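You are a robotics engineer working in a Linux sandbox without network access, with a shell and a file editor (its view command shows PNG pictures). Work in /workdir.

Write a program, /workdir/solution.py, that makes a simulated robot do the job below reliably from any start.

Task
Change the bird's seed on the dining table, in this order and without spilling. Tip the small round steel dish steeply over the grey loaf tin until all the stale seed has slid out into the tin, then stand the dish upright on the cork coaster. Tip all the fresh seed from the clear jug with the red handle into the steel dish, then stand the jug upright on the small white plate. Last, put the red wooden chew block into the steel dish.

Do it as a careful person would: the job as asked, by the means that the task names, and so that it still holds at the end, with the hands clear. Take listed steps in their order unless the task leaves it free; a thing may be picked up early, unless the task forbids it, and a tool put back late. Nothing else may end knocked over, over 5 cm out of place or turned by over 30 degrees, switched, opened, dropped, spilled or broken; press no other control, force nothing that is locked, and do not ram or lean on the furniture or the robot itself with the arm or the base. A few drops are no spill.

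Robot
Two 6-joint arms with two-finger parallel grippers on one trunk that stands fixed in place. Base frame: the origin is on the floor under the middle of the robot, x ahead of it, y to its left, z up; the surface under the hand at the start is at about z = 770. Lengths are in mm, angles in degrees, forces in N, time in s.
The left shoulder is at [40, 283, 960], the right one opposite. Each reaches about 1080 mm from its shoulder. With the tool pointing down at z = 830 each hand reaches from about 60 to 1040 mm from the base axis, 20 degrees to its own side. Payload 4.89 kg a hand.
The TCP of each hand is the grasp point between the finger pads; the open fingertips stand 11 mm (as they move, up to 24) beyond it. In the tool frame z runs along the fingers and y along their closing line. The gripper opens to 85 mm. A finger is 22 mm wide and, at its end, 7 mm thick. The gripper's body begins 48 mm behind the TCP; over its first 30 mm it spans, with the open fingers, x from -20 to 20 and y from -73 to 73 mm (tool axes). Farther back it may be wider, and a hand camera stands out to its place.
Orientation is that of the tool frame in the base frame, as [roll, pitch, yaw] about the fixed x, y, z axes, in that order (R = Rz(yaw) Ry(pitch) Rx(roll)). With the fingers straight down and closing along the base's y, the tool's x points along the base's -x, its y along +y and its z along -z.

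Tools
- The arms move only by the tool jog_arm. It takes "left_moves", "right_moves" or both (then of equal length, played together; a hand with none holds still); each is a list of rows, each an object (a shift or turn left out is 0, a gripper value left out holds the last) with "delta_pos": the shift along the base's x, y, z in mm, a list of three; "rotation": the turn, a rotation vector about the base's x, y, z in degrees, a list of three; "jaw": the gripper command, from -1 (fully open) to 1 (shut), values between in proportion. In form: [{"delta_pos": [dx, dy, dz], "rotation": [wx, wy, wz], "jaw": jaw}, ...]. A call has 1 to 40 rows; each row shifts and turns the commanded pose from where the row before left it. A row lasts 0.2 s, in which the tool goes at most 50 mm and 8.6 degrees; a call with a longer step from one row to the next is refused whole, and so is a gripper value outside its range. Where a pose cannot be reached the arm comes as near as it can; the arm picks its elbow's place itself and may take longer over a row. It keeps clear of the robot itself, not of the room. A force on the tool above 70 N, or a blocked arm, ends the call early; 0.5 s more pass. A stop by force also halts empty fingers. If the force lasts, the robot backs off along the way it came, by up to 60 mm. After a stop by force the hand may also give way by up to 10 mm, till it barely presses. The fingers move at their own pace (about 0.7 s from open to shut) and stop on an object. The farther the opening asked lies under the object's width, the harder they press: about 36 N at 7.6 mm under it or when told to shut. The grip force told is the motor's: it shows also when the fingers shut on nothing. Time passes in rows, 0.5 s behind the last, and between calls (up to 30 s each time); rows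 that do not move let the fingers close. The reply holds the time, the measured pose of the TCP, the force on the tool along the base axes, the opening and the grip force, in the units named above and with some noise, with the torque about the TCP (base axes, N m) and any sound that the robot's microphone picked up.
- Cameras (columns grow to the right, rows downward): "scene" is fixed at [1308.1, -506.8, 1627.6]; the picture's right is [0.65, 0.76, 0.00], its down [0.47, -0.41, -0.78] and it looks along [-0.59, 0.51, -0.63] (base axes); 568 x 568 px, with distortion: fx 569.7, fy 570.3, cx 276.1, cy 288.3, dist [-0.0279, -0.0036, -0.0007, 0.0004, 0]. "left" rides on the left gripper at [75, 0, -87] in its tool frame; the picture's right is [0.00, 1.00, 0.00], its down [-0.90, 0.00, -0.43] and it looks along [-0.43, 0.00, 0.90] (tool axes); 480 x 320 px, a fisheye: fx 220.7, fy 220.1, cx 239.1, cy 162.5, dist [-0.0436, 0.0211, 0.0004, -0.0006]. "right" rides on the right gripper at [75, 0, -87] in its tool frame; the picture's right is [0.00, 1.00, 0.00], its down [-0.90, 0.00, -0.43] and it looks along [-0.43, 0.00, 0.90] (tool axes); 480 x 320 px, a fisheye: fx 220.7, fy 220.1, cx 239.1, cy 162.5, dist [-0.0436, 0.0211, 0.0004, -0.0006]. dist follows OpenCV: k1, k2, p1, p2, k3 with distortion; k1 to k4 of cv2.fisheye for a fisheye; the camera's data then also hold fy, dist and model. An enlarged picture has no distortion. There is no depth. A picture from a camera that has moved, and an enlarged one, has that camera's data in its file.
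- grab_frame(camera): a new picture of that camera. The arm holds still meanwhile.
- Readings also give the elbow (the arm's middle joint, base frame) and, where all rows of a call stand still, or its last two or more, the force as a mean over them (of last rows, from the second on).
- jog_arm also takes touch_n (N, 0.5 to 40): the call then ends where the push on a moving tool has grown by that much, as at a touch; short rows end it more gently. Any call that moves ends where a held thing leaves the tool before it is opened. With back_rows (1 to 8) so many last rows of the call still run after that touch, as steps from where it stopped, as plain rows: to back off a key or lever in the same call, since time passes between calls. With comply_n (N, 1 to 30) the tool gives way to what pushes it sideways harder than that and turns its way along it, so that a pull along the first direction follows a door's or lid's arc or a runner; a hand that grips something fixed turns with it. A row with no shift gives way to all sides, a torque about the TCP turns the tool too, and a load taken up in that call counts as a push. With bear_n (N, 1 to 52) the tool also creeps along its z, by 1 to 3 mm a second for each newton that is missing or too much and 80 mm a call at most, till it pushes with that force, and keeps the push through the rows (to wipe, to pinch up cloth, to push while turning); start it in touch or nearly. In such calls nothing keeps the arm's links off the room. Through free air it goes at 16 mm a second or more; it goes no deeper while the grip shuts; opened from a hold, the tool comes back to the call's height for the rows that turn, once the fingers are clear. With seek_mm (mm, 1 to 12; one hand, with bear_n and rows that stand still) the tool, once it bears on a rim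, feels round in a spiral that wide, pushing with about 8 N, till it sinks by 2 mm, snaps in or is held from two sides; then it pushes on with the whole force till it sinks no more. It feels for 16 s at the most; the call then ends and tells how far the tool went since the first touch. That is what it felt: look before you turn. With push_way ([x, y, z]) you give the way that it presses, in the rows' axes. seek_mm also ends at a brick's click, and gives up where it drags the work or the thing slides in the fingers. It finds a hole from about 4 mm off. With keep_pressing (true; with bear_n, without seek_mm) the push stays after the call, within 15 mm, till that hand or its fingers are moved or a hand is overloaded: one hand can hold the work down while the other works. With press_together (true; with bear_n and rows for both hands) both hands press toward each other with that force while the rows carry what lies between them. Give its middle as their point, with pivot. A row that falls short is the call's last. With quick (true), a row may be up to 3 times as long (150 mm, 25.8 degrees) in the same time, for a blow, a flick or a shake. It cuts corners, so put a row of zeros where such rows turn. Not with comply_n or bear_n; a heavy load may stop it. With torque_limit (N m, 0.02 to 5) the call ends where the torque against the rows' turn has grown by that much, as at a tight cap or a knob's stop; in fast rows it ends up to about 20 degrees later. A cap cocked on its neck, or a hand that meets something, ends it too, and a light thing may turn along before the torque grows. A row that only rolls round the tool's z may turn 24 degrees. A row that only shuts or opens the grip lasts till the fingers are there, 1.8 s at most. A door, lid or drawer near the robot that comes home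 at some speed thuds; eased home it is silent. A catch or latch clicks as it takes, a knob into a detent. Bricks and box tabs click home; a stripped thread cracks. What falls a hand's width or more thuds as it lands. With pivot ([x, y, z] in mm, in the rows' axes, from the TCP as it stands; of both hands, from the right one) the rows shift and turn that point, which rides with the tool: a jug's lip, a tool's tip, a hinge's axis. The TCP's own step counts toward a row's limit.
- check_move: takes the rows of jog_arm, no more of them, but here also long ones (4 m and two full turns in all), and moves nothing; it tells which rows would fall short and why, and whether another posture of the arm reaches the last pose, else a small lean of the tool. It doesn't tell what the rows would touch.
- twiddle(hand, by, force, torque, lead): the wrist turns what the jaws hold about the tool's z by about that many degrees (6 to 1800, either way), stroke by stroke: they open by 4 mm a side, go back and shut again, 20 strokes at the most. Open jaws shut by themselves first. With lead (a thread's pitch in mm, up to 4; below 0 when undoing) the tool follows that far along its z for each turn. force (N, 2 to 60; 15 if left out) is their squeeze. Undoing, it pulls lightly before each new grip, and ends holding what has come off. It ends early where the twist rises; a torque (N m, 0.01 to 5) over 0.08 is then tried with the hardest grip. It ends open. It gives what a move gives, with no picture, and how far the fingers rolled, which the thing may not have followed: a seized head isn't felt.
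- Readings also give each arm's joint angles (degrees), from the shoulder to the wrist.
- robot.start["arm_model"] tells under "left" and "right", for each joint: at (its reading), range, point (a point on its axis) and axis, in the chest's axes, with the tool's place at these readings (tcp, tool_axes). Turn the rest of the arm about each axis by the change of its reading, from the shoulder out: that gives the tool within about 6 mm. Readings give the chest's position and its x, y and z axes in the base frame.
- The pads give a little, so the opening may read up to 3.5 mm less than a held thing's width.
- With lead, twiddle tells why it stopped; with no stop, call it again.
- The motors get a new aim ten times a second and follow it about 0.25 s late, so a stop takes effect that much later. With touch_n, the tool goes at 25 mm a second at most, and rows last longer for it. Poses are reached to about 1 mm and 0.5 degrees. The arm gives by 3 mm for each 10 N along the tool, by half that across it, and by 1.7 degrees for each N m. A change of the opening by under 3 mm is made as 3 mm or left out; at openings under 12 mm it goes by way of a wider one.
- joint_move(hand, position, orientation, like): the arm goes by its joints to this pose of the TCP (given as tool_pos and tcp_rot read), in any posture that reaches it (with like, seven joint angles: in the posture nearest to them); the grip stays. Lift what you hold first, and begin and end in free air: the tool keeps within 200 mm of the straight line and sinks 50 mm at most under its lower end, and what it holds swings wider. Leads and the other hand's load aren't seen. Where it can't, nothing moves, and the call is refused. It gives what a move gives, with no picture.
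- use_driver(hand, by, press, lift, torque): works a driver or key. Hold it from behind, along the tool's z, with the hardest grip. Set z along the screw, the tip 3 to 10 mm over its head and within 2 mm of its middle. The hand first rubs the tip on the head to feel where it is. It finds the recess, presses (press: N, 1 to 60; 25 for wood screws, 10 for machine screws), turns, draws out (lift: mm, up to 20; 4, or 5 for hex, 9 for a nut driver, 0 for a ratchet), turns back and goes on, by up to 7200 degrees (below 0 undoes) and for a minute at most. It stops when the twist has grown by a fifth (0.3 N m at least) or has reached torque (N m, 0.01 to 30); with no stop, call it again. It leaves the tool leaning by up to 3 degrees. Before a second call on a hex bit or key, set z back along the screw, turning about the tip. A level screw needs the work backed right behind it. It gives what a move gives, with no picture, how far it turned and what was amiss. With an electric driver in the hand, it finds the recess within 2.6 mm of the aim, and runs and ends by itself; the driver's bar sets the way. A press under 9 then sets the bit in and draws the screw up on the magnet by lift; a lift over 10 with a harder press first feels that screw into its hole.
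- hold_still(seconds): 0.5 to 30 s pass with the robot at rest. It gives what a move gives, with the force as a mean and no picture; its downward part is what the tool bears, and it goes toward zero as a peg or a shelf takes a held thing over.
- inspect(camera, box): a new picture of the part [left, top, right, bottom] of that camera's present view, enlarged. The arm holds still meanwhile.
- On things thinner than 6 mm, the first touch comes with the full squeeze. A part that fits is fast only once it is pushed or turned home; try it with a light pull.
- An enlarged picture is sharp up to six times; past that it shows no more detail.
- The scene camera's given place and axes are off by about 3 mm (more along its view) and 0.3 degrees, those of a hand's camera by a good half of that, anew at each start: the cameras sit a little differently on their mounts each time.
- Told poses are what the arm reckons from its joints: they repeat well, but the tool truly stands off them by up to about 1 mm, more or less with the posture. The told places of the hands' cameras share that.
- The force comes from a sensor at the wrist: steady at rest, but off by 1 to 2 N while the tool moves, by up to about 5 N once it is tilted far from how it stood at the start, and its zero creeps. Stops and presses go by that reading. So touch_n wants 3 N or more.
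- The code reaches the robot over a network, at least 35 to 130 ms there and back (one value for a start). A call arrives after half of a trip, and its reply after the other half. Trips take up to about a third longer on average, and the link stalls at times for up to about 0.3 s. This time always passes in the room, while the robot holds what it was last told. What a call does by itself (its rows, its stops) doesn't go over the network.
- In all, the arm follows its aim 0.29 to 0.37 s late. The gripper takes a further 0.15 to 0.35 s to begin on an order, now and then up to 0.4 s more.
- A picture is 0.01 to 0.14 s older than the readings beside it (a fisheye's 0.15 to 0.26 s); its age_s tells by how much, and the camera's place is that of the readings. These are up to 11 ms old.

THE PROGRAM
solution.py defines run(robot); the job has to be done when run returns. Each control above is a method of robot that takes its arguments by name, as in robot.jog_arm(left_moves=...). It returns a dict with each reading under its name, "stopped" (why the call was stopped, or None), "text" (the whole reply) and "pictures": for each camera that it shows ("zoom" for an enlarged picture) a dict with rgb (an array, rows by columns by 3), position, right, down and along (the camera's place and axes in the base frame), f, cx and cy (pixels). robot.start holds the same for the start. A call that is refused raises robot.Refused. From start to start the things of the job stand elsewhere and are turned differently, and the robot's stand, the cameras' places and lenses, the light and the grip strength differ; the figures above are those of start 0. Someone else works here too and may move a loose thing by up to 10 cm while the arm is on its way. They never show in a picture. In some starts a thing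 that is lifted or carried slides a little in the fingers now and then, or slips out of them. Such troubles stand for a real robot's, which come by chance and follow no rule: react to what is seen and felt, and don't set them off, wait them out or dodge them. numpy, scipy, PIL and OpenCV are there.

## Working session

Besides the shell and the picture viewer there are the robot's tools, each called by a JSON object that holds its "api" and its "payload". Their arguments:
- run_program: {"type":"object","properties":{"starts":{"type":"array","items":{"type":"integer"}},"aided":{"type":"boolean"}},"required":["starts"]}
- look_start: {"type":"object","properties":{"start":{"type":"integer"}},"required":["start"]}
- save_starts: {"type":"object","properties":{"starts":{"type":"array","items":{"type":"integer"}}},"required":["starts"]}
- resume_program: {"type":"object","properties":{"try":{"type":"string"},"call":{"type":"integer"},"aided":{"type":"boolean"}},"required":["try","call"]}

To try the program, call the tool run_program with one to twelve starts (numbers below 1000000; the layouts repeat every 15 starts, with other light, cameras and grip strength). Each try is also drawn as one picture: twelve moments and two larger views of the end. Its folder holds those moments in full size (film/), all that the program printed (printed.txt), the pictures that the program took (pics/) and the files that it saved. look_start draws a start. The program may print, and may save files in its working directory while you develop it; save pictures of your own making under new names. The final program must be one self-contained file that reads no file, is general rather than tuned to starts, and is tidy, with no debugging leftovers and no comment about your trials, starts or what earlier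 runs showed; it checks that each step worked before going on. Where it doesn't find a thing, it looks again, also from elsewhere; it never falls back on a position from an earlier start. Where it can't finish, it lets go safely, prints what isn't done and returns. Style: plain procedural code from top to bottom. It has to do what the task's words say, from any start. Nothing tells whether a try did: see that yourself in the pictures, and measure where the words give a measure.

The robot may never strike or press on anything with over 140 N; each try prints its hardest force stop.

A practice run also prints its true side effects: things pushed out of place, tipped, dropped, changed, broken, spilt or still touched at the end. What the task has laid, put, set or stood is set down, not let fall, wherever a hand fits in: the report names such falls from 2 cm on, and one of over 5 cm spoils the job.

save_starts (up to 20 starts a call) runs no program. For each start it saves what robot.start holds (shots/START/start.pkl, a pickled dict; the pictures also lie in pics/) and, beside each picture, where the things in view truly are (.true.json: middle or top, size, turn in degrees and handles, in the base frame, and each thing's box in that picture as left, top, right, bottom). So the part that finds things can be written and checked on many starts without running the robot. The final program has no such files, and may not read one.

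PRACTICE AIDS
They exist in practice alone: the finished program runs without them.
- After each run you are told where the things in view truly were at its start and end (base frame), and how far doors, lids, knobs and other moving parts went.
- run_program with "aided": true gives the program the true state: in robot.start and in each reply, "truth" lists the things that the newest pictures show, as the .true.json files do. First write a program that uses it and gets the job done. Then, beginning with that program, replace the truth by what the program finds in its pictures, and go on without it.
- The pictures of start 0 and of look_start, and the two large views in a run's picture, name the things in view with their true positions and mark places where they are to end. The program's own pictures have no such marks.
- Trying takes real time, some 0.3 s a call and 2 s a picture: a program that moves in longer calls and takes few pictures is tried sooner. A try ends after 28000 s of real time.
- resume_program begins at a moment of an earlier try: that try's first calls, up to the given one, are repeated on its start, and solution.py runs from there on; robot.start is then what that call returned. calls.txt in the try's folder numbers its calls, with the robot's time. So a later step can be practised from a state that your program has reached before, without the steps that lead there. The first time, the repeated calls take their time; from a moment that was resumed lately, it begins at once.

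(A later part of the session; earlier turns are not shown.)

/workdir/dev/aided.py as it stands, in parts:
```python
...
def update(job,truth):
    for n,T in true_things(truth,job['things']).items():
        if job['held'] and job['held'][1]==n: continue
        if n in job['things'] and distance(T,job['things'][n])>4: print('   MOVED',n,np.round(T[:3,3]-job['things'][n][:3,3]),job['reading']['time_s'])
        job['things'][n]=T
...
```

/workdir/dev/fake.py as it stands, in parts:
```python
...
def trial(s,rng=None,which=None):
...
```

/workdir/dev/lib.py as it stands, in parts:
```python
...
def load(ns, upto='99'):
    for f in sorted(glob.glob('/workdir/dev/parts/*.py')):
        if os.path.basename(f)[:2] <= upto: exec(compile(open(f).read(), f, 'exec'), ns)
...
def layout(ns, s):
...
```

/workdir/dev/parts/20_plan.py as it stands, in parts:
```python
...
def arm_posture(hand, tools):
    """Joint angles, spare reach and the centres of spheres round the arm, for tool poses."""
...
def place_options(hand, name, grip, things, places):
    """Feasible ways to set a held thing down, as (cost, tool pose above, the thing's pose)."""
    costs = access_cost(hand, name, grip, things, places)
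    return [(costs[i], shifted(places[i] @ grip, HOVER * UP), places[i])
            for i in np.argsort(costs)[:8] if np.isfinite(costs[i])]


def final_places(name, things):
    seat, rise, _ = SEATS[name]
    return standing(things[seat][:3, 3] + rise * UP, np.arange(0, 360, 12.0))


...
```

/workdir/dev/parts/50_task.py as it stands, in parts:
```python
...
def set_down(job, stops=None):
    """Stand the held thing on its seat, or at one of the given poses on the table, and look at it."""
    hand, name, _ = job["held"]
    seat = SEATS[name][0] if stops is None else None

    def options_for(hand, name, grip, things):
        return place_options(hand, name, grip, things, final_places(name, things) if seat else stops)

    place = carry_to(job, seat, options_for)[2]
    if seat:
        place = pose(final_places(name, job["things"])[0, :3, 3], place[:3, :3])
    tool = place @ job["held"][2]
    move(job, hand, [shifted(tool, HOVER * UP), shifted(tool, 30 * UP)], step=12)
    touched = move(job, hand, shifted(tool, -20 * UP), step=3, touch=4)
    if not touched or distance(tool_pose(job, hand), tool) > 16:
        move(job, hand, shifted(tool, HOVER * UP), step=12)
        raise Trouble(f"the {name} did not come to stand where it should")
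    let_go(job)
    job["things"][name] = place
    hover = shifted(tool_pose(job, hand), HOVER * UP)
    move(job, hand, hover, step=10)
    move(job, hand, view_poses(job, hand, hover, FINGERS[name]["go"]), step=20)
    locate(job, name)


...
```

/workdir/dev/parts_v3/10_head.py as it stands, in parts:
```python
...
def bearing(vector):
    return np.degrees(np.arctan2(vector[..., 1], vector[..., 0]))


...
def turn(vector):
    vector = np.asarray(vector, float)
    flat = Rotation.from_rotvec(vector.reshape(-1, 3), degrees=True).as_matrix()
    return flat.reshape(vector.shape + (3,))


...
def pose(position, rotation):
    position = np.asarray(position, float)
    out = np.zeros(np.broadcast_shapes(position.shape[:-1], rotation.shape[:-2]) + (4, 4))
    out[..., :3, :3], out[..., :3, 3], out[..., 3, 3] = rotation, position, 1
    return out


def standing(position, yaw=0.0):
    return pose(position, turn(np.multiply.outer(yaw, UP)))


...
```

```bash
cd /workdir && export OMP_NUM_THREADS=1 OPENBLAS_NUM_THREADS=1; cat > dev/swing.txt <<'EOF'
rng=np.random.default_rng(SEED)
def grip_as_seen(job,pictures):
    G=job['held'][2]
    if job['held'][1]=='red block' or rng.random()>0.3: return G
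    sw,sl=[(6,0),(3,3),(-3,0),(6,-3),(0,6),(3,6)][rng.integers(6)]
    return G@pose([0,0,-sl],turn([0,sw,0]))
for s in range(15): trial(s)
EOF
(timeout 570 python3 dev/fake.py "for s in range(15): trial(s)" > /tmp/f0.txt 2>&1 &  timeout 570 python3 dev/fake.py "SEED=1;exec(open('dev/swing.txt').read())" > /tmp/f1.txt 2>&1; wait); cut -c1-230 /tmp/f0.txt; echo; cut -c1-260 /tmp/f1.txt
```

```text
0 {'dish': [73, 118, 128], 'jug': [50, 59, 76]} done | 4 carries [] robot 183s cpu 51s reach 55 dip -42 gap 24
1 {'dish': [75, 102, 128], 'jug': [38, 65, 76]} done | 4 carries [] robot 191s cpu 46s reach 7 dip -41 gap 140
2 {'dish': [73, 113, 129], 'jug': [36, 57, 92]} done | 4 carries [] robot 181s cpu 14s reach 52 dip -39 gap 169
3 {'dish': [68, 106, 128], 'jug': [35, 56, 81]} done | 4 carries [] robot 182s cpu 40s reach 6 dip -39 gap 167
4 {'dish': [69, 112, 129], 'jug': [49, 75, 79]} done | 3 carries [] robot 154s cpu 6s reach 74 dip -39 gap 104
5 {'dish': [53, 93, 149], 'jug': [49, 72, 79]} done | 3 carries [] robot 162s cpu 34s reach 23 dip -37 gap 173
6 {'dish': [62, 109, 129], 'jug': [51, 73, 87]} done | 3 carries [] robot 159s cpu 43s reach 41 dip -40 gap 93
7 {'dish': [67, 98, 128], 'jug': [35, 70, 89]} done | 4 carries [] robot 185s cpu 42s reach 10 dip -39 gap 168
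8 {'dish': [63, 108, 129], 'jug': [48, 74, 78]} done | 3 carries [] robot 159s cpu 41s reach 10 dip -39 gap 143
9 {'dish': [69, 114, 130], 'jug': [50, 67, 76]} done | 3 carries [] robot 155s cpu 46s reach 21 dip -39 gap 114
10 {'dish': [70, 92, 128], 'jug': [39, 64, 80]} done | 4 carries [] robot 191s cpu 44s reach 15 dip -40 gap 71
11 {'dish': [68, 116, 128], 'jug': [43, 68, 83]} done | 3 carries [] robot 155s cpu 52s reach 15 dip -39 gap 93
12 {'dish': [70, 88, 128], 'jug': [50, 64, 76]} done | 3 carries [] robot 159s cpu 41s reach 51 dip -39 gap 104
13 {'dish': [73, 116, 128], 'jug': [49, 68, 89]} done | 3 carries [] robot 159s cpu 33s reach 7 dip -40 gap 70

0 {'dish': [73, 118, 128], 'jug': [50, 57, 76]} done | 4 carries [] robot 183s cpu 54s reach 52 dip -42 gap 20
1 {'dish': [54, 118, 128], 'jug': [0, 0, 0]} not done: put the dish on the coaster; tip the jug out into the dish; put the jug on the plate; put the red block into the dish | 5 carries ['trouble: neither hand can do what is needed with the dish', 'trouble: no 
2 {'dish': [73, 113, 129], 'jug': [36, 56, 103]} done | 4 carries [] robot 180s cpu 13s reach 41 dip -39 gap 169
3 {'dish': [67, 106, 128], 'jug': [41, 56, 81]} done | 4 carries [] robot 183s cpu 41s reach 10 dip -39 gap 167
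4 {'dish': [71, 111, 129], 'jug': [51, 72, 85]} done | 3 carries [] robot 154s cpu 6s reach 76 dip -42 gap 38
5 {'dish': [53, 93, 149], 'jug': [54, 59, 81]} done | 3 carries [] robot 163s cpu 34s reach 10 dip -40 gap 98
6 {'dish': [63, 109, 129], 'jug': [51, 74, 87]} done | 3 carries [] robot 159s cpu 45s reach 41 dip -40 gap 92
7 {'dish': [65, 97, 128], 'jug': [35, 65, 88]} done | 4 carries [] robot 187s cpu 43s reach 16 dip -39 gap 168
8 {'dish': [63, 108, 129], 'jug': [48, 74, 78]} done | 3 carries [] robot 159s cpu 42s reach 10 dip -39 gap 143
9 {'dish': [69, 117, 138], 'jug': [49, 61, 76]} done | 3 carries [] robot 156s cpu 48s reach 23 dip -41 gap 35
10 {'dish': [70, 92, 128], 'jug': [36, 69, 79]} done | 4 carries [] robot 193s cpu 46s reach 15 dip -39 gap 167
11 {'dish': [68, 116, 128], 'jug': [43, 67, 83]} done | 3 carries [] robot 156s cpu 51s reach 15 dip -39 gap 89
12 {'dish': [70, 88, 128], 'jug': [54, 65, 82]} done | 3 carries [] robot 161s cpu 45s reach 51 dip -42 gap 36
13 {'dish': [73, 116, 124], 'jug': [49, 68, 89]} done | 3 carries [] robot 161s cpu 38s reach 7 dip -40 gap 70
```

```bash
cd /workdir && export OMP_NUM_THREADS=1 OPENBLAS_NUM_THREADS=1; grep '^1 ' /tmp/f1.txt; cat > dev/t35.py <<'EOF'
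import sys; sys.path.insert(0,'dev')
from lib import *
load(globals(),'30')
np.set_printoptions(precision=0,suppress=True,linewidth=200)
for s in range(15):
    T=layout(globals(),s)
    print(s,{k[:5]:(v[:2,3].round().astype(int).tolist(),round(float(np.linalg.norm(v[:2,3]-(60,420)))),round(float(np.linalg.norm(v[:2,3]-(60,-420))))) for k,v in T.items() if k!='blue block'})
EOF
python3 dev/t35.py
```

```text
1 {'dish': [54, 118, 128], 'jug': [0, 0, 0]} not done: put the dish on the coaster; tip the jug out into the dish; put the jug on the plate; put the red block into the dish | 5 carries ['trouble: neither hand can do what is needed with the dish', 'trouble: no clear way to carry the dish'] robot 63s cpu 52s reach 66 dip -38 gap 170
0 {'dish': ([618, 159], 616, 804), 'tin': ([881, 327], 826, 1110), 'coast': ([742, 86], 759, 849), 'jug': ([805, -185], 960, 781), 'plate': ([375, -104], 611, 446), 'red b': ([720, -35], 802, 764)}
1 {'dish': ([636, 97], 660, 774), 'tin': ([910, 234], 870, 1072), 'coast': ([1017, -61], 1071, 1022), 'jug': ([806, -60], 887, 829), 'plate': ([465, 0], 583, 583), 'red b': ([641, -139], 806, 645)}
2 {'dish': ([381, 607], 371, 1076), 'tin': ([398, 832], 533, 1297), 'coast': ([773, 720], 774, 1345), 'jug': ([714, 512], 661, 1139), 'plate': ([447, 190], 450, 722), 'red b': ([440, 429], 380, 930)}
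3 {'dish': ([706, 137], 705, 853), 'tin': ([995, 347], 938, 1209), 'coast': ([900, -133], 1006, 888), 'jug': ([694, -35], 781, 742), 'plate': ([389, -86], 604, 469), 'red b': ([536, -172], 760, 537)}
4 {'dish': ([662, 144], 662, 825), 'tin': ([819, 348], 762, 1080), 'coast': ([795, 51], 822, 873), 'jug': ([616, -120], 775, 632), 'plate': ([320, -88], 571, 422), 'red b': ([522, -42], 653, 597)}
5 {'dish': ([528, 103], 565, 702), 'tin': ([957, 395], 897, 1212), 'coast': ([931, -28], 979, 955), 'jug': ([609, -18], 702, 681), 'plate': ([374, -8], 531, 518), 'red b': ([773, 22], 817, 839)}
6 {'dish': ([651, 106], 669, 791), 'tin': ([875, 376], 816, 1139), 'coast': ([866, 73], 878, 945), 'jug': ([651, -155], 825, 648), 'plate': ([396, -61], 587, 492), 'red b': ([600, -23], 698, 670)}
7 {'dish': ([699, 183], 682, 879), 'tin': ([998, 427], 938, 1264), 'coast': ([961, -32], 1008, 981), 'jug': ([819, 23], 857, 879), 'plate': ([434, -66], 613, 515), 'red b': ([617, 86], 649, 753)}
8 {'dish': ([561, 135], 577, 748), 'tin': ([983, 372], 924, 1216), 'coast': ([974, 20], 998, 1014), 'jug': ([651, -85], 777, 679), 'plate': ([385, -58], 578, 486), 'red b': ([606, 241], 575, 857)}
9 {'dish': ([566, 126], 585, 744), 'tin': ([842, 261], 798, 1037), 'coast': ([783, -61], 868, 807), 'jug': ([616, -129], 781, 627), 'plate': ([391, -190], 694, 403), 'red b': ([491, 53], 566, 640)}
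10 {'dish': ([644, 195], 625, 848), 'tin': ([969, 445], 909, 1255), 'coast': ([948, -16], 989, 976), 'jug': ([809, -69], 894, 827), 'plate': ([418, -62], 600, 506), 'red b': ([664, -5], 739, 733)}
11 {'dish': ([705, 194], 683, 890), 'tin': ([952, 257], 907, 1120), 'coast': ([769, 59], 796, 856), 'jug': ([862, -153], 985, 845), 'plate': ([488, -78], 657, 548), 'red b': ([525, 68], 583, 674)}
12 {'dish': ([582, 129], 597, 757), 'tin': ([973, 342], 916, 1189), 'coast': ([787, -102], 895, 794), 'jug': ([651, -155], 825, 648), 'plate': ([375, -192], 688, 389), 'red b': ([508, -12], 622, 606)}
13 {'dish': ([638, 197], 619, 845), 'tin': ([962, 238], 920, 1116), 'coast': ([873, -73], 951, 884), 'jug': ([705, 25], 756, 783), 'plate': ([402, -96], 619, 471), 'red b': ([539, -37], 662, 613)}
14 {'dish': ([565, 58], 621, 695), 'tin': ([980, 294], 929, 1165), 'coast': ([921, -108], 1010, 916), 'jug': ([808, -175], 956, 787), 'plate': ([397, -78], 601, 480), 'red b': ([612, -175], 812, 604)}
```

```bash
cd /workdir && export OMP_NUM_THREADS=1 OPENBLAS_NUM_THREADS=1; cat > dev/dbg1.txt <<'EOF'
np.set_printoptions(precision=0,suppress=True,linewidth=200)
rng=np.random.default_rng(1)
def grip_as_seen(job,pictures):
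    G=job['held'][2]
    if job['held'][1]=='red block' or rng.random()>0.3: return G
    sw,sl=[(6,0),(3,3),(-3,0),(6,-3),(0,6),(3,6)][rng.integers(6)]
    print('swing',sw,sl,file=sys.stderr)
    return G@pose([0,0,-sl],turn([0,sw,0]))
_pc=plan_carry
def plan_carry(name,things,pour):
    print('plan',name,pour,things[name][:3,3],file=sys.stderr); pickle.dump(things,open('/tmp/things.pkl','wb'))
    r=_pc(name,things,pour); print(' ->',r[0],r[1][:3,3],round(np.degrees(np.arccos(-r[1][2,2]))),r[3],None if r[4] is None else r[4][:3,3],file=sys.stderr); return r
for k in range(10): rng.random()
trial(0); trial(1)
EOF
sed -i 's/^for k in range(10): rng.random()$//' dev/dbg1.txt; python3 dev/fake.py "exec(open('dev/dbg1.txt').read())" 2>&1 | cut -c1-200
```

```text
plan dish True [618. 159. 770.]
 -> left [39. -4. 43.] 53 True None
swing 0 6
plan jug True [ 805. -185.  770.]
 -> right [ 70.   0. 106.] 0 False [555.  -5. 770.]
plan jug True [555.  -5. 769.]
 -> left [ 76.   0. 100.] 45 True None
swing 3 6
plan red block False [720. -35. 770.]
 -> left [ 0.  0. 29.] 0 False None
0 {'dish': [73, 118, 128], 'jug': [50, 57, 76]} done | 4 carries [] robot 183s cpu 55s reach 52 dip -42 gap 20
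plan dish True [636.  97. 770.]
 -> left [39. -4. 43.] 53 True None
swing -3 0
swing -3 0
plan dish False [935. 159. 770.]
plan dish False [935. 159. 770.]
plan dish False [935. 159. 770.]
plan dish False [935. 159. 770.]
1 {'dish': [54, 118, 128], 'jug': [0, 0, 0]} not done: put the dish on the coaster; tip the jug out into the dish; put the jug on the plate; put the red block into the dish | 5 carries ['trouble: neit
```

```bash
cd /workdir && export OMP_NUM_THREADS=1 OPENBLAS_NUM_THREADS=1; cat > dev/dbg1.txt <<'EOF'
np.set_printoptions(precision=0,suppress=True,linewidth=200)
seq=iter([(0,0),(0,0),(-3,0),(-3,0)]+[(0,0)]*99)
def grip_as_seen(job,pictures):
    G=job['held'][2]
    sw,sl=next(seq)
    print('swing',sw,sl,file=sys.stderr)
    return G@pose([0,0,-sl],turn([0,sw,0]))
_wr=with_route
def with_route(hand,name,grip,things,start,options):
    r=_wr(hand,name,grip,things,start,options)
    if sys._getframe(1).f_code.co_name=='carry_to':
        print('route',name,[round(o[0],2) for o in options],r[0],arm_posture(hand,start)[:2],file=sys.stderr)
        if r[2] is None and not os.path.exists('/tmp/wr.pkl'): pickle.dump((hand,name,grip,things,start,options),open('/tmp/wr.pkl','wb'))
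    return r
trial(1)
EOF
rm -f /tmp/wr.pkl; python3 dev/fake.py "exec(open('dev/dbg1.txt').read())" 2>&1 | cut -c1-200
```

```text
swing 0 0
route dish [np.float64(0.81), np.float64(0.88), np.float64(0.92), np.float64(0.92), np.float64(0.93), np.float64(1.03), np.float64(1.05), np.float64(1.08)] 1.696167453857504 (array([ 38., 126., 211., 
swing 0 0
swing -3 0
swing -3 0
route dish [] inf (array([ 59.,  45., 124., 123., 112.]), np.float64(61.152234981748734))
swing 0 0
route dish [] inf (array([ 59.,  45., 124., 123., 112.]), np.float64(61.152234981748734))
1 {'dish': [54, 118, 128], 'jug': [0, 0, 0]} not done: put the dish on the coaster; tip the jug out into the dish; put the jug on the plate; put the red block into the dish | 5 carries ['trouble: neit
```

```bash
cd /workdir && export OMP_NUM_THREADS=1 OPENBLAS_NUM_THREADS=1; python3 - <<'EOF'
p='dev/parts/50_task.py'; s=open(p).read()
old='''    def options_for(hand, name, grip, things):
        return place_options(hand, name, grip, things, final_places(name, things) if seat else stops)
'''
new='''    def options_for(hand, name, grip, things):
        """Upright, or leaning a little where a swing in the fingers leaves the hand no room."""
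        places = final_places(name, things) if seat else stops
        for lean in (0, 4, -4, 8, -8):
            options = place_options(hand, name, grip, things, places @ pose([0, 0, 0], turn(lean * grip[:3, 1])))
            if options:
                break
        return options
'''
assert old in s; s=s.replace(old,new)
old='''    job["things"][name] = place
    hover'''
new='''    job["things"][name] = standing(place[:3, 3], bearing(place[:3, 0]))
    hover'''
assert old in s; s=s.replace(old,new); open(p,'w').write(s)
EOF
cat > dev/swing.txt <<'EOF'
rng=np.random.default_rng(SEED)
def grip_as_seen(job,pictures):
    G=job['held'][2]
    if job['held'][1]=='red block' or rng.random()>0.35: return G
    sw,sl=[(6,0),(3,3),(-3,0),(6,-3),(0,6),(3,6),(-6,0),(-3,-3)][rng.integers(8)]
    return G@pose([0,0,-sl],turn([0,sw,0]))
def noisy(T): return standing(T[:3,3]+np.append(rng.normal(0,2.5,2),0),bearing(T[:3,0])+rng.normal(0,1.5))
def survey(job):
    job['robot'].job=job; job['things'].update({k:noisy(v) for k,v in job['robot'].true.items()})
def locate(job,name,pictures=None):
    R=job['robot']; R.last=name; job['things'][name]=noisy(R.true[name]); return job['things'][name]
for s in STARTS: trial(s)
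EOF
(timeout 575 python3 dev/fake.py "SEED=2;STARTS=[1,3,7,8,13,14,10,5,11,0,9,12];exec(open('dev/swing.txt').read())" > /tmp/f0.txt 2>&1 &  timeout 575 python3 dev/fake.py "SEED=3;STARTS=[1,1,3,7,8,13,14,10,5,2,4,6];exec(open('dev/swing.txt').read())" > /tmp/f1.txt 2>&1; wait); sed 's/{.*} //' /tmp/f0.txt | cut -c1-330; echo; sed 's/{.*} //' /tmp/f1.txt | cut -c1-330
```

```text
1 done | 4 carries [] robot 194s cpu 49s reach 7 dip -40 gap 140
3 done | 4 carries [] robot 181s cpu 41s reach 9 dip -40 gap 166
7 done | 4 carries [] robot 186s cpu 40s reach 8 dip -40 gap 150
8 done | 3 carries [] robot 159s cpu 44s reach 8 dip -38 gap 144
13 done | 3 carries [] robot 163s cpu 41s reach 27 dip -39 gap 165
14 done | 4 carries [] robot 184s cpu 43s reach 7 dip -38 gap 169
10 done | 4 carries [] robot 191s cpu 51s reach 16 dip -40 gap 69
5 done | 3 carries [] robot 161s cpu 40s reach 26 dip -40 gap 96
11 done | 3 carries [] robot 157s cpu 63s reach 10 dip -39 gap 168
0 done | 4 carries [] robot 186s cpu 54s reach 49 dip -39 gap 157
9 done | 3 carries [] robot 155s cpu 48s reach 23 dip -40 gap 125
12 done | 3 carries [] robot 161s cpu 50s reach 53 dip -39 gap 98

1 done | 4 carries [] robot 191s cpu 49s reach 14 dip -39 gap 142
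1 done | 4 carries [] robot 195s cpu 50s reach -3 dip -40 gap 75
3 done | 4 carries [] robot 182s cpu 47s reach 15 dip -39 gap 167
7 done | 3 carries [] robot 159s cpu 45s reach 17 dip -39 gap 146
8 done | 3 carries [] robot 159s cpu 41s reach 7 dip -39 gap 144
13 done | 3 carries [] robot 163s cpu 40s reach 10 dip -39 gap 168
14 done | 4 carries [] robot 187s cpu 45s reach 20 dip -40 gap 74
10 done | 4 carries [] robot 193s cpu 53s reach 18 dip -39 gap 167
5 done | 3 carries [] robot 163s cpu 39s reach 24 dip -40 gap 98
2 done | 4 carries [] robot 183s cpu 59s reach 59 dip -39 gap 169
4 done | 3 carries [] robot 155s cpu 8s reach 75 dip -40 gap 94
6 done | 3 carries [] robot 161s cpu 48s reach 40 dip -40 gap 89
```

```bash
cd /workdir && cat dev/parts/*.py > solution.py && awk 'length>120' solution.py; python3 -m pyflakes solution.py 2>&1 | head; python3 -c "import ast;ast.parse(open('solution.py').read())"; cp solution.py dev/sol_v4.py
```

```text
python3.13: No module named pyflakes
```

{"api": "run_program", "payload": {"starts": [113,114,115,117]}}

```text
start 113: the program ran to its end; ended at 278 s after 189 calls; force stops 0; side effects: none; picture: runs/020_start113/film.png
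truly, at the start (base frame, mm): bird seed cup middle [561.0, 136.0, 795.0], turned 101.0 degrees; loaf tin middle [983.0, 372.0, 802.0], turned -137.0 degrees; cork coaster middle [974.0, 20.0, 773.0], turned -14.0 degrees; measuring jug middle [630.0, -85.0, 830.0], turned -180.0 degrees; side plate middle [385.0, -58.0, 781.0], turned 42.0 degrees; wooden chew block middle [606.0, 241.0, 785.0], turned -79.0 degrees; wooden chew block middle [721.0, 297.0, 785.0], turned -135.0 degrees
truly, at the end (base frame, mm): bird seed cup middle [972.0, 26.0, 802.0], turned 111.0 degrees; loaf tin middle [983.0, 372.0, 802.0], turned -137.0 degrees; cork coaster middle [974.0, 20.0, 773.0], turned -14.0 degrees; measuring jug middle [398.0, -41.0, 835.0], turned 47.0 degrees; side plate middle [385.0, -58.0, 781.0], turned 42.0 degrees; wooden chew block middle [975.0, 30.0, 804.0], turned -27.0 degrees
next: tip the dish out into the tin
next: tip the jug out into the dish
next: put the red block into the dish
done

start 114: the program ran to its end; ended at 297 s after 206 calls; force stops 0; side effects: none; picture: runs/020_start114/film.png
truly, at the start (base frame, mm): bird seed cup middle [565.0, 128.0, 795.0], turned 114.0 degrees; loaf tin middle [842.0, 261.0, 802.0], turned -35.0 degrees; cork coaster middle [783.0, -62.0, 773.0], turned -143.0 degrees; measuring jug middle [602.0, -113.0, 830.0], turned 131.0 degrees; side plate middle [391.0, -190.0, 781.0], turned 130.0 degrees; wooden chew block middle [491.0, 53.0, 785.0], turned -22.0 degrees; wooden chew block middle [721.0, 226.0, 785.0], turned -135.0 degrees
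truly, at the end (base frame, mm): bird seed cup middle [778.0, -58.0, 802.0], turned 177.0 degrees; loaf tin middle [842.0, 261.0, 802.0], turned -35.0 degrees; cork coaster middle [783.0, -62.0, 773.0], turned -143.0 degrees; measuring jug middle [385.0, -172.0, 835.0], turned 112.0 degrees; side plate middle [391.0, -190.0, 781.0], turned 130.0 degrees; wooden chew block middle [776.0, -67.0, 802.0], turned -20.0 degrees
next: tip the dish out into the tin
next: tip the jug out into the dish
next: put the red block into the dish
trouble: the red block is no longer where it was
next: put the red block into the dish
done

start 115: the program ran to its end; ended at 338 s after 233 calls; force stops 0; side effects: none; picture: runs/020_start115/film.png
truly, at the start (base frame, mm): bird seed cup middle [643.0, 197.0, 795.0], turned 108.0 degrees; loaf tin middle [969.0, 445.0, 802.0], turned -108.0 degrees; cork coaster middle [948.0, -16.0, 773.0], turned -50.0 degrees; measuring jug middle [791.0, -80.0, 830.0], turned -148.0 degrees; side plate middle [418.0, -62.0, 781.0], turned -146.0 degrees; wooden chew block middle [664.0, -5.0, 785.0], turned -9.0 degrees
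truly, at the end (base frame, mm): bird seed cup middle [948.0, -8.0, 802.0], turned 79.0 degrees; loaf tin middle [969.0, 445.0, 802.0], turned -108.0 degrees; cork coaster middle [948.0, -16.0, 773.0], turned -50.0 degrees; measuring jug middle [397.0, -54.0, 835.0], turned 170.0 degrees; side plate middle [418.0, -62.0, 781.0], turned -146.0 degrees; wooden chew block middle [955.0, -21.0, 800.0], turned 43.0 degrees
next: tip the dish out into the tin
next: tip the jug out into the dish
next: tip the jug out into the dish
next: put the red block into the dish
done

start 117: the program ran to its end; ended at 332 s after 233 calls; force stops 0; side effects: none; picture: runs/020_start117/film.png
truly, at the start (base frame, mm): bird seed cup middle [580.0, 130.0, 795.0], turned 149.0 degrees; loaf tin middle [973.0, 342.0, 802.0], turned -172.0 degrees; cork coaster middle [787.0, -103.0, 773.0], turned 129.0 degrees; measuring jug middle [630.0, -156.0, 830.0], turned -180.0 degrees; side plate middle [375.0, -192.0, 781.0], turned -137.0 degrees; wooden chew block middle [508.0, -12.0, 785.0], turned 106.0 degrees; wooden chew block middle [721.0, 226.0, 785.0], turned -135.0 degrees
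truly, at the end (base frame, mm): bird seed cup middle [788.0, -104.0, 802.0], turned 176.0 degrees; loaf tin middle [973.0, 342.0, 802.0], turned -172.0 degrees; cork coaster middle [787.0, -103.0, 773.0], turned 129.0 degrees; measuring jug middle [398.0, -189.0, 835.0], turned 52.0 degrees; side plate middle [375.0, -192.0, 781.0], turned -137.0 degrees; wooden chew block middle [785.0, -111.0, 803.0], turned 106.0 degrees
next: tip the dish out into the tin
trouble: stopped in row 27 (left hand): the held thing left the tool; the commanded pose is now the measured one
trouble: the dish has slipped out of the fingers
next: put the dish on the coaster
next: tip the jug out into the dish
next: put the red block into the dish
done
```

View /workdir/runs/020_start117/film.png

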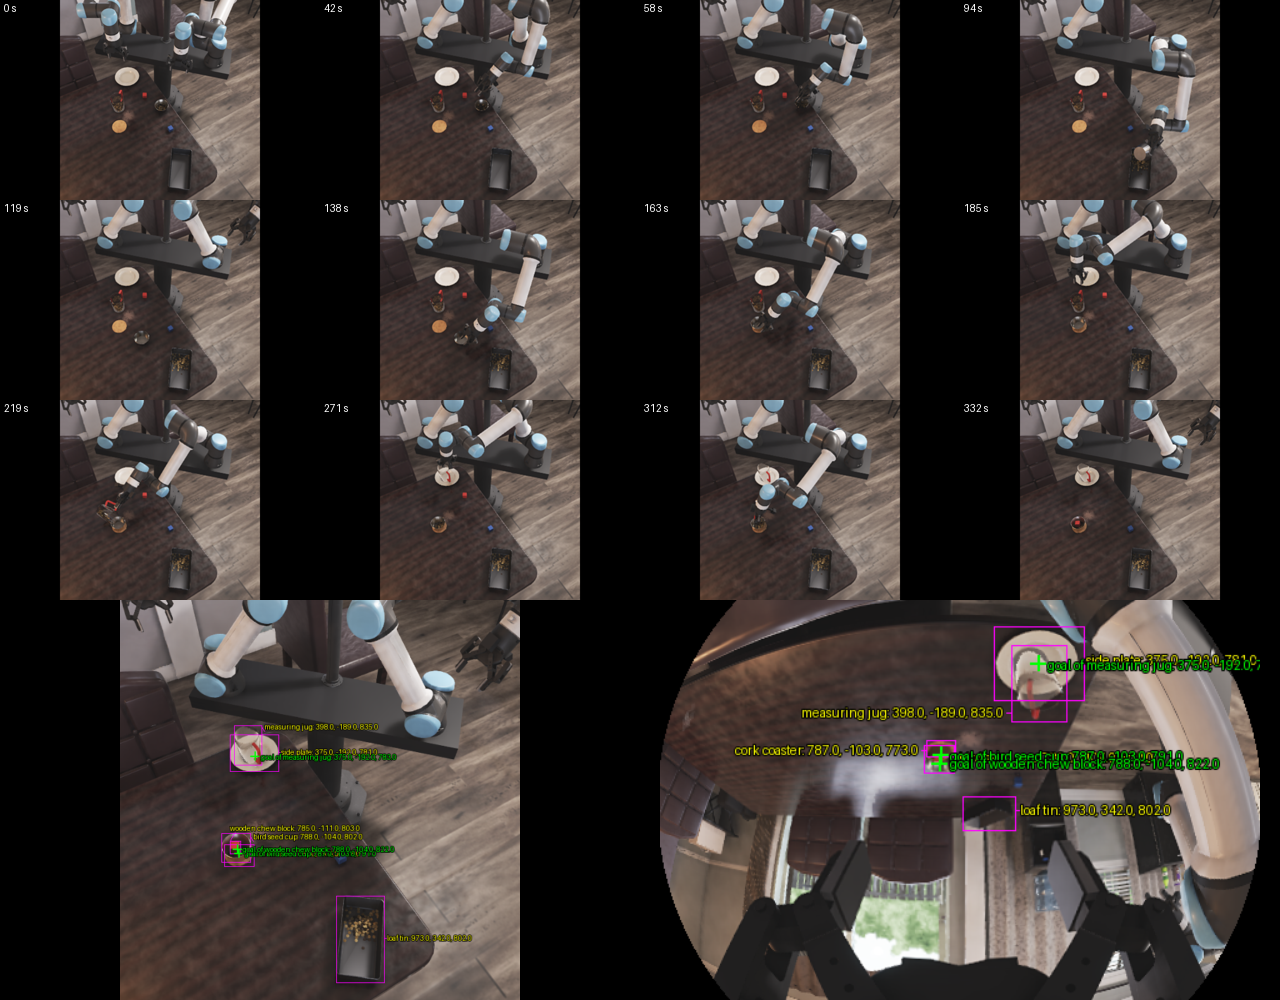

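```bash
cd /workdir; ls runs/020_start117 runs/020_start117/film; sed -n 1,110p runs/020_start117/calls.txt | cut -c1-150
```

```text
runs/020_start117:
calls.txt
film
film.png
pics
printed.txt
solution.py

runs/020_start117/film:
00_0s.png
01_42s.png
02_58s.png
03_94s.png
04_119s.png
05_138s.png
06_163s.png
07_185s.png
08_219s.png
09_271s.png
10_312s.png
11_332s.png
1 2.9 s jog_arm
2 6.1 s jog_arm
3 7.2 s hold_still
4 7.3 s grab_frame
5 7.4 s grab_frame
6 7.5 s grab_frame
7 41.6 s jog_arm
8 43.6 s jog_arm
9 44.7 s hold_still
10 44.8 s inspect
11 44.9 s grab_frame
12 45.0 s inspect
13 48.1 s jog_arm
14 49.2 s hold_still
15 49.3 s inspect
16 49.4 s grab_frame
17 49.5 s inspect
18 52.2 s jog_arm
19 53.4 s hold_still
20 53.5 s inspect
21 53.6 s grab_frame
22 53.7 s inspect
23 55.6 s jog_arm
24 56.7 s hold_still
25 58.4 s jog_arm
26 59.5 s hold_still
27 60.6 s hold_still
28 60.7 s inspect
29 60.8 s grab_frame
30 60.9 s inspect
31 68.3 s jog_arm
32 69.4 s hold_still
33 70.5 s hold_still
34 70.6 s inspect
35 70.7 s grab_frame
36 70.8 s inspect
37 75.2 s jog_arm
38 76.3 s hold_still
39 77.4 s hold_still
40 77.5 s inspect
41 77.6 s grab_frame
42 77.7 s inspect
43 87.1 s jog_arm
44 90.3 s jog_arm
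45 91.4 s hold_still
46 94.1 s jog_arm
47 95.7 s hold_still
48 96.8 s hold_still
49 101.9 s jog_arm
50 103.0 s hold_still
51 104.1 s hold_still
52 104.2 s inspect
53 104.3 s grab_frame
54 104.4 s inspect
55 110.7 s jog_arm
56 111.8 s hold_still
57 113.7 s jog_arm
58 118.6 s jog_arm
59 119.7 s hold_still
60 119.8 s grab_frame
61 119.9 s grab_frame
62 120.0 s grab_frame
63 122.1 s hold_still
64 122.3 s inspect
65 122.4 s inspect
66 122.5 s inspect
67 130.3 s jog_arm
68 131.9 s jog_arm
69 132.9 s hold_still
70 133.1 s inspect
71 133.2 s grab_frame
72 133.3 s inspect
73 136.8 s jog_arm
74 137.9 s hold_still
75 138.0 s inspect
76 138.1 s grab_frame
77 138.2 s inspect
78 140.9 s jog_arm
79 142.0 s hold_still
80 142.1 s inspect
81 142.2 s grab_frame
82 142.3 s inspect
83 144.4 s jog_arm
84 145.5 s hold_still
85 147.2 s jog_arm
86 148.3 s hold_still
87 149.4 s hold_still
88 149.5 s inspect
89 149.6 s grab_frame
90 149.7 s inspect
91 153.2 s jog_arm
92 154.3 s hold_still
93 155.4 s hold_still
94 155.5 s inspect
95 155.7 s grab_frame
96 155.8 s inspect
97 158.0 s jog_arm
98 161.1 s jog_arm
99 162.6 s jog_arm
100 165.1 s jog_arm
101 167.0 s jog_arm
102 168.1 s hold_still
103 168.2 s inspect
104 168.3 s grab_frame
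105 168.4 s inspect
106 173.9 s jog_arm
107 175.0 s hold_still
108 175.1 s grab_frame
109 175.2 s grab_frame
110 175.3 s grab_frame
```

```bash
cd /workdir && sed -n 135,200p runs/020_start117/calls.txt | tr '\n' ';' | cut -c1-1500; echo; ls runs/020_start117/pics | grep png | tr '\n' ' ' | cut -c1-3000; cat dev/mont.py
```

```text
135 208.4 s jog_arm;136 209.5 s hold_still;137 210.6 s hold_still;138 210.7 s inspect;139 210.8 s grab_frame;140 210.9 s inspect;141 213.9 s jog_arm;142 215.0 s hold_still;143 216.1 s hold_still;144 216.3 s inspect;145 216.4 s grab_frame;146 216.5 s inspect;147 219.4 s jog_arm;148 220.5 s hold_still;149 221.6 s hold_still;150 221.7 s inspect;151 221.8 s grab_frame;152 221.9 s inspect;153 231.0 s jog_arm;154 232.1 s hold_still;155 234.8 s jog_arm;156 236.4 s hold_still;157 237.5 s hold_still;158 241.2 s jog_arm;159 242.3 s hold_still;160 243.4 s hold_still;161 243.5 s inspect;162 243.7 s grab_frame;163 243.8 s inspect;164 252.2 s jog_arm;165 253.3 s hold_still;166 254.4 s hold_still;167 254.5 s inspect;168 254.6 s inspect;169 256.6 s jog_arm;170 257.7 s hold_still;171 258.8 s hold_still;172 258.9 s inspect;173 259.0 s inspect;174 261.1 s jog_arm;175 263.9 s jog_arm;176 265.2 s jog_arm;177 267.8 s jog_arm;178 270.9 s jog_arm;179 272.0 s hold_still;180 272.1 s inspect;181 272.2 s grab_frame;182 272.3 s inspect;183 274.0 s hold_still;184 274.3 s grab_frame;185 278.8 s jog_arm;186 279.9 s hold_still;187 280.0 s grab_frame;188 280.1 s grab_frame;189 280.3 s grab_frame;190 286.9 s jog_arm;191 288.0 s jog_arm;192 289.1 s hold_still;193 289.2 s inspect;194 289.4 s grab_frame;195 289.5 s inspect;196 291.8 s jog_arm;197 292.9 s hold_still;198 293.0 s inspect;199 293.1 s grab_frame;200 293.2 s inspect;

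000_left.png 000_right.png 000_scene.png 005_scene.png 006_left.png 007_right.png 012_zoom.png 013_left.png 014_zoom.png 018_zoom.png 019_left.png 020_zoom.png 024_zoom.png 025_left.png 026_zoom.png 033_zoom.png 034_left.png 035_zoom.png 040_zoom.png 041_left.png 042_zoom.png 047_zoom.png 048_left.png 049_zoom.png 062_zoom.png 063_left.png 064_zoom.png 072_scene.png 073_left.png 074_right.png 076_zoom.png 077_zoom.png 078_zoom.png 083_zoom.png 084_left.png 085_zoom.png 089_zoom.png 090_left.png 091_zoom.png 094_zoom.png 095_left.png 096_zoom.png 103_zoom.png 104_left.png 105_zoom.png 110_zoom.png 111_left.png 112_zoom.png 120_zoom.png 121_left.png 122_zoom.png 126_scene.png 127_left.png 128_right.png 133_zoom.png 134_left.png 135_zoom.png 138_zoom.png 139_left.png 140_zoom.png 144_zoom.png 145_left.png 146_zoom.png 152_zoom.png 153_left.png 154_zoom.png 159_zoom.png 160_left.png 161_zoom.png 165_zoom.png 166_left.png 167_zoom.png 172_zoom.png 173_left.png 174_zoom.png 185_zoom.png 186_left.png 187_zoom.png 191_zoom.png 192_zoom.png 197_zoom.png 198_zoom.png 206_zoom.png 207_left.png 208_zoom.png 210_left.png 213_scene.png 214_left.png 215_right.png 219_zoom.png 220_left.png 221_zoom.png 224_zoom.png 225_left.png 226_zoom.png 230_zoom.png 231_left.png 232_zoom.png 238_zoom.png 239_left.png 240_zoom.png 245_zoom.png 246_left.png 247_zoom.png 254_zoom.png 255_left.png 256_zoom.png 260_scene.png 261_left.png 262_right.png 
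import sys, numpy as np, cv2
def mont(files, out, cols=3, size=568, gamma=1.0):
    ims=[]
    for f in files:
        im=cv2.imread(f) if isinstance(f,str) else f
        s=size/max(im.shape[:2]); im=cv2.resize(im,None,fx=s,fy=s,interpolation=cv2.INTER_AREA if s<1 else cv2.INTER_CUBIC)
        if gamma!=1: im=(255*(im/255.)**gamma).astype(np.uint8)
        if isinstance(f,str): cv2.putText(im,f.split('/')[-1][:-4],(4,14),0,0.45,(0,255,255),1)
        ims.append(im)
    h=max(i.shape[0] for i in ims); w=max(i.shape[1] for i in ims)
    rows=(len(ims)+cols-1)//cols
    M=np.zeros((rows*h,cols*w,3),np.uint8)
    for k,i in enumerate(ims): M[k//cols*h:k//cols*h+i.shape[0],k%cols*w:k%cols*w+i.shape[1]]=i
    cv2.imwrite(out,M)
if __name__=='__main__':
    mont(sys.argv[5:],sys.argv[1],int(sys.argv[2]),int(sys.argv[3]),float(sys.argv[4]))
```

View /workdir/runs/020_start114/film.png

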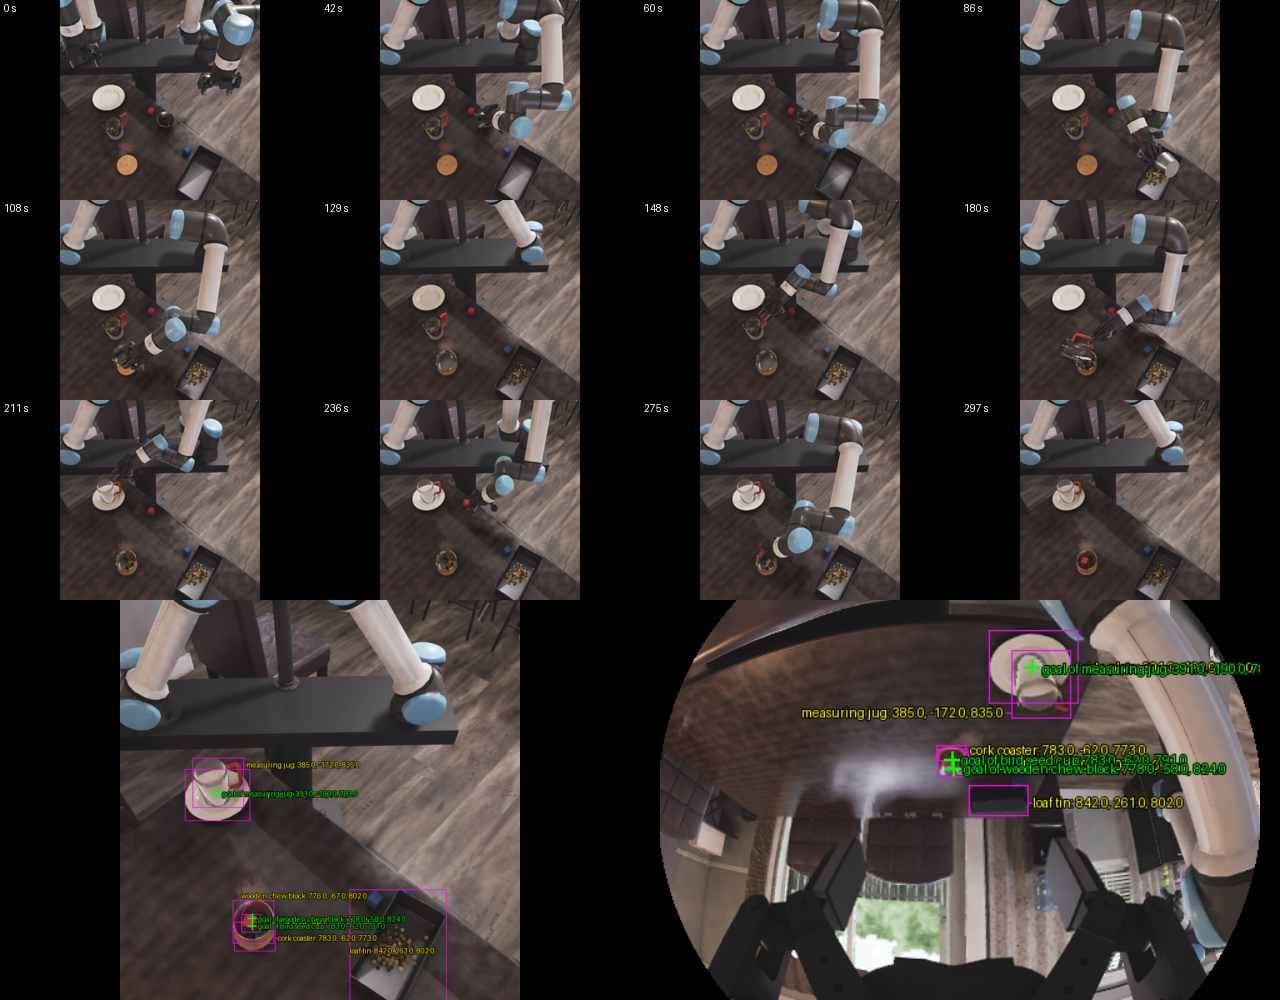

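```bash
cd /workdir/runs/020_start117/pics && python3 /workdir/dev/mont.py /workdir/pics/m.png 4 400 0.75 159_zoom.png 160_left.png 172_zoom.png 173_left.png 185_zoom.png 186_left.png 191_zoom.png 192_zoom.png 197_zoom.png 198_zoom.png 206_zoom.png 207_left.png
```

```text
(no output)
```

View /workdir/pics/m.png

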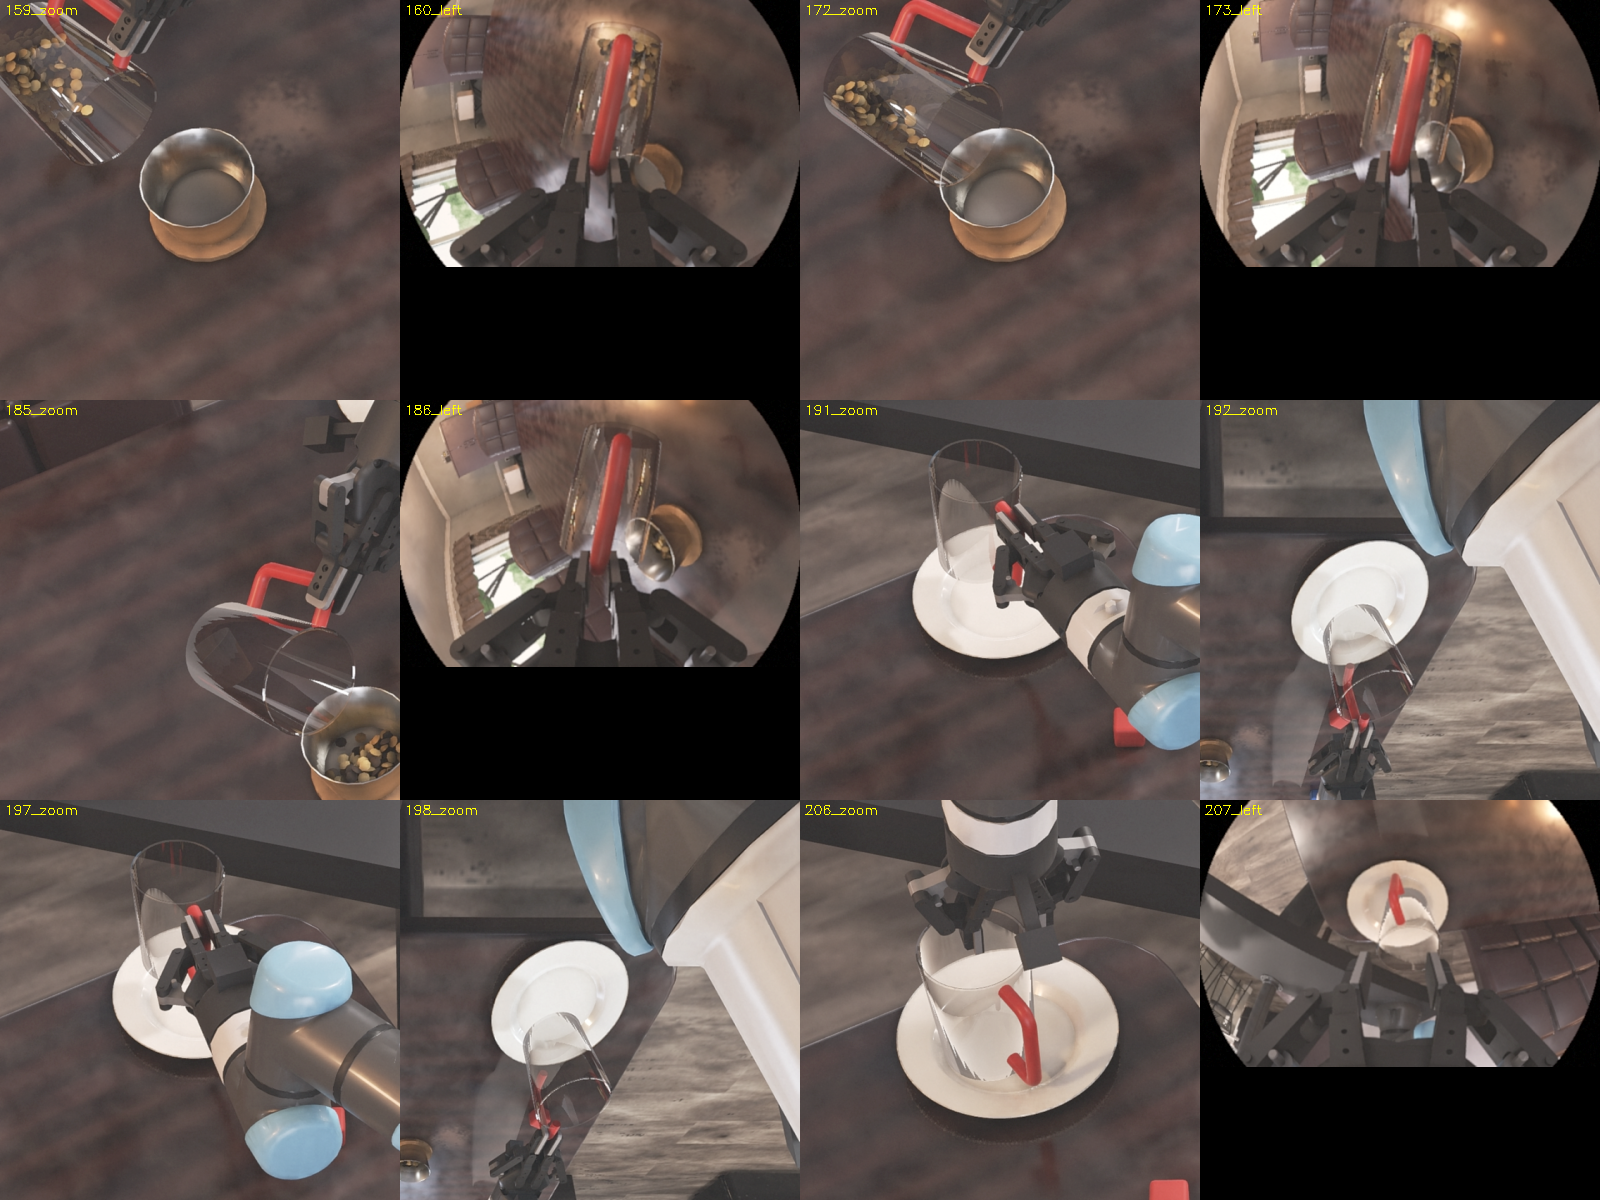

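```bash
cd /workdir/runs/020_start117/pics && python3 /workdir/dev/mont.py /workdir/pics/m.png 4 400 0.7 033_zoom.png 040_zoom.png 047_zoom.png 062_zoom.png 034_left.png 041_left.png 048_left.png 063_left.png 035_zoom.png 042_zoom.png 049_zoom.png 064_zoom.png; cat 063_left.json | head -c 900
```

```text
{"position": [976.5, 213.2, 989.7], "right": [-0.8551, -0.1019, -0.5084], "down": [-0.4119, 0.7289, 0.5469], "along": [0.3148, 0.677, -0.6652], "f": 220.7, "cx": 239.1, "cy": 162.5, "fy": 220.1, "dist": [-0.0436, 0.0211, 0.0004, -0.0006], "model": "fisheye", "age_s": 0.247}
```

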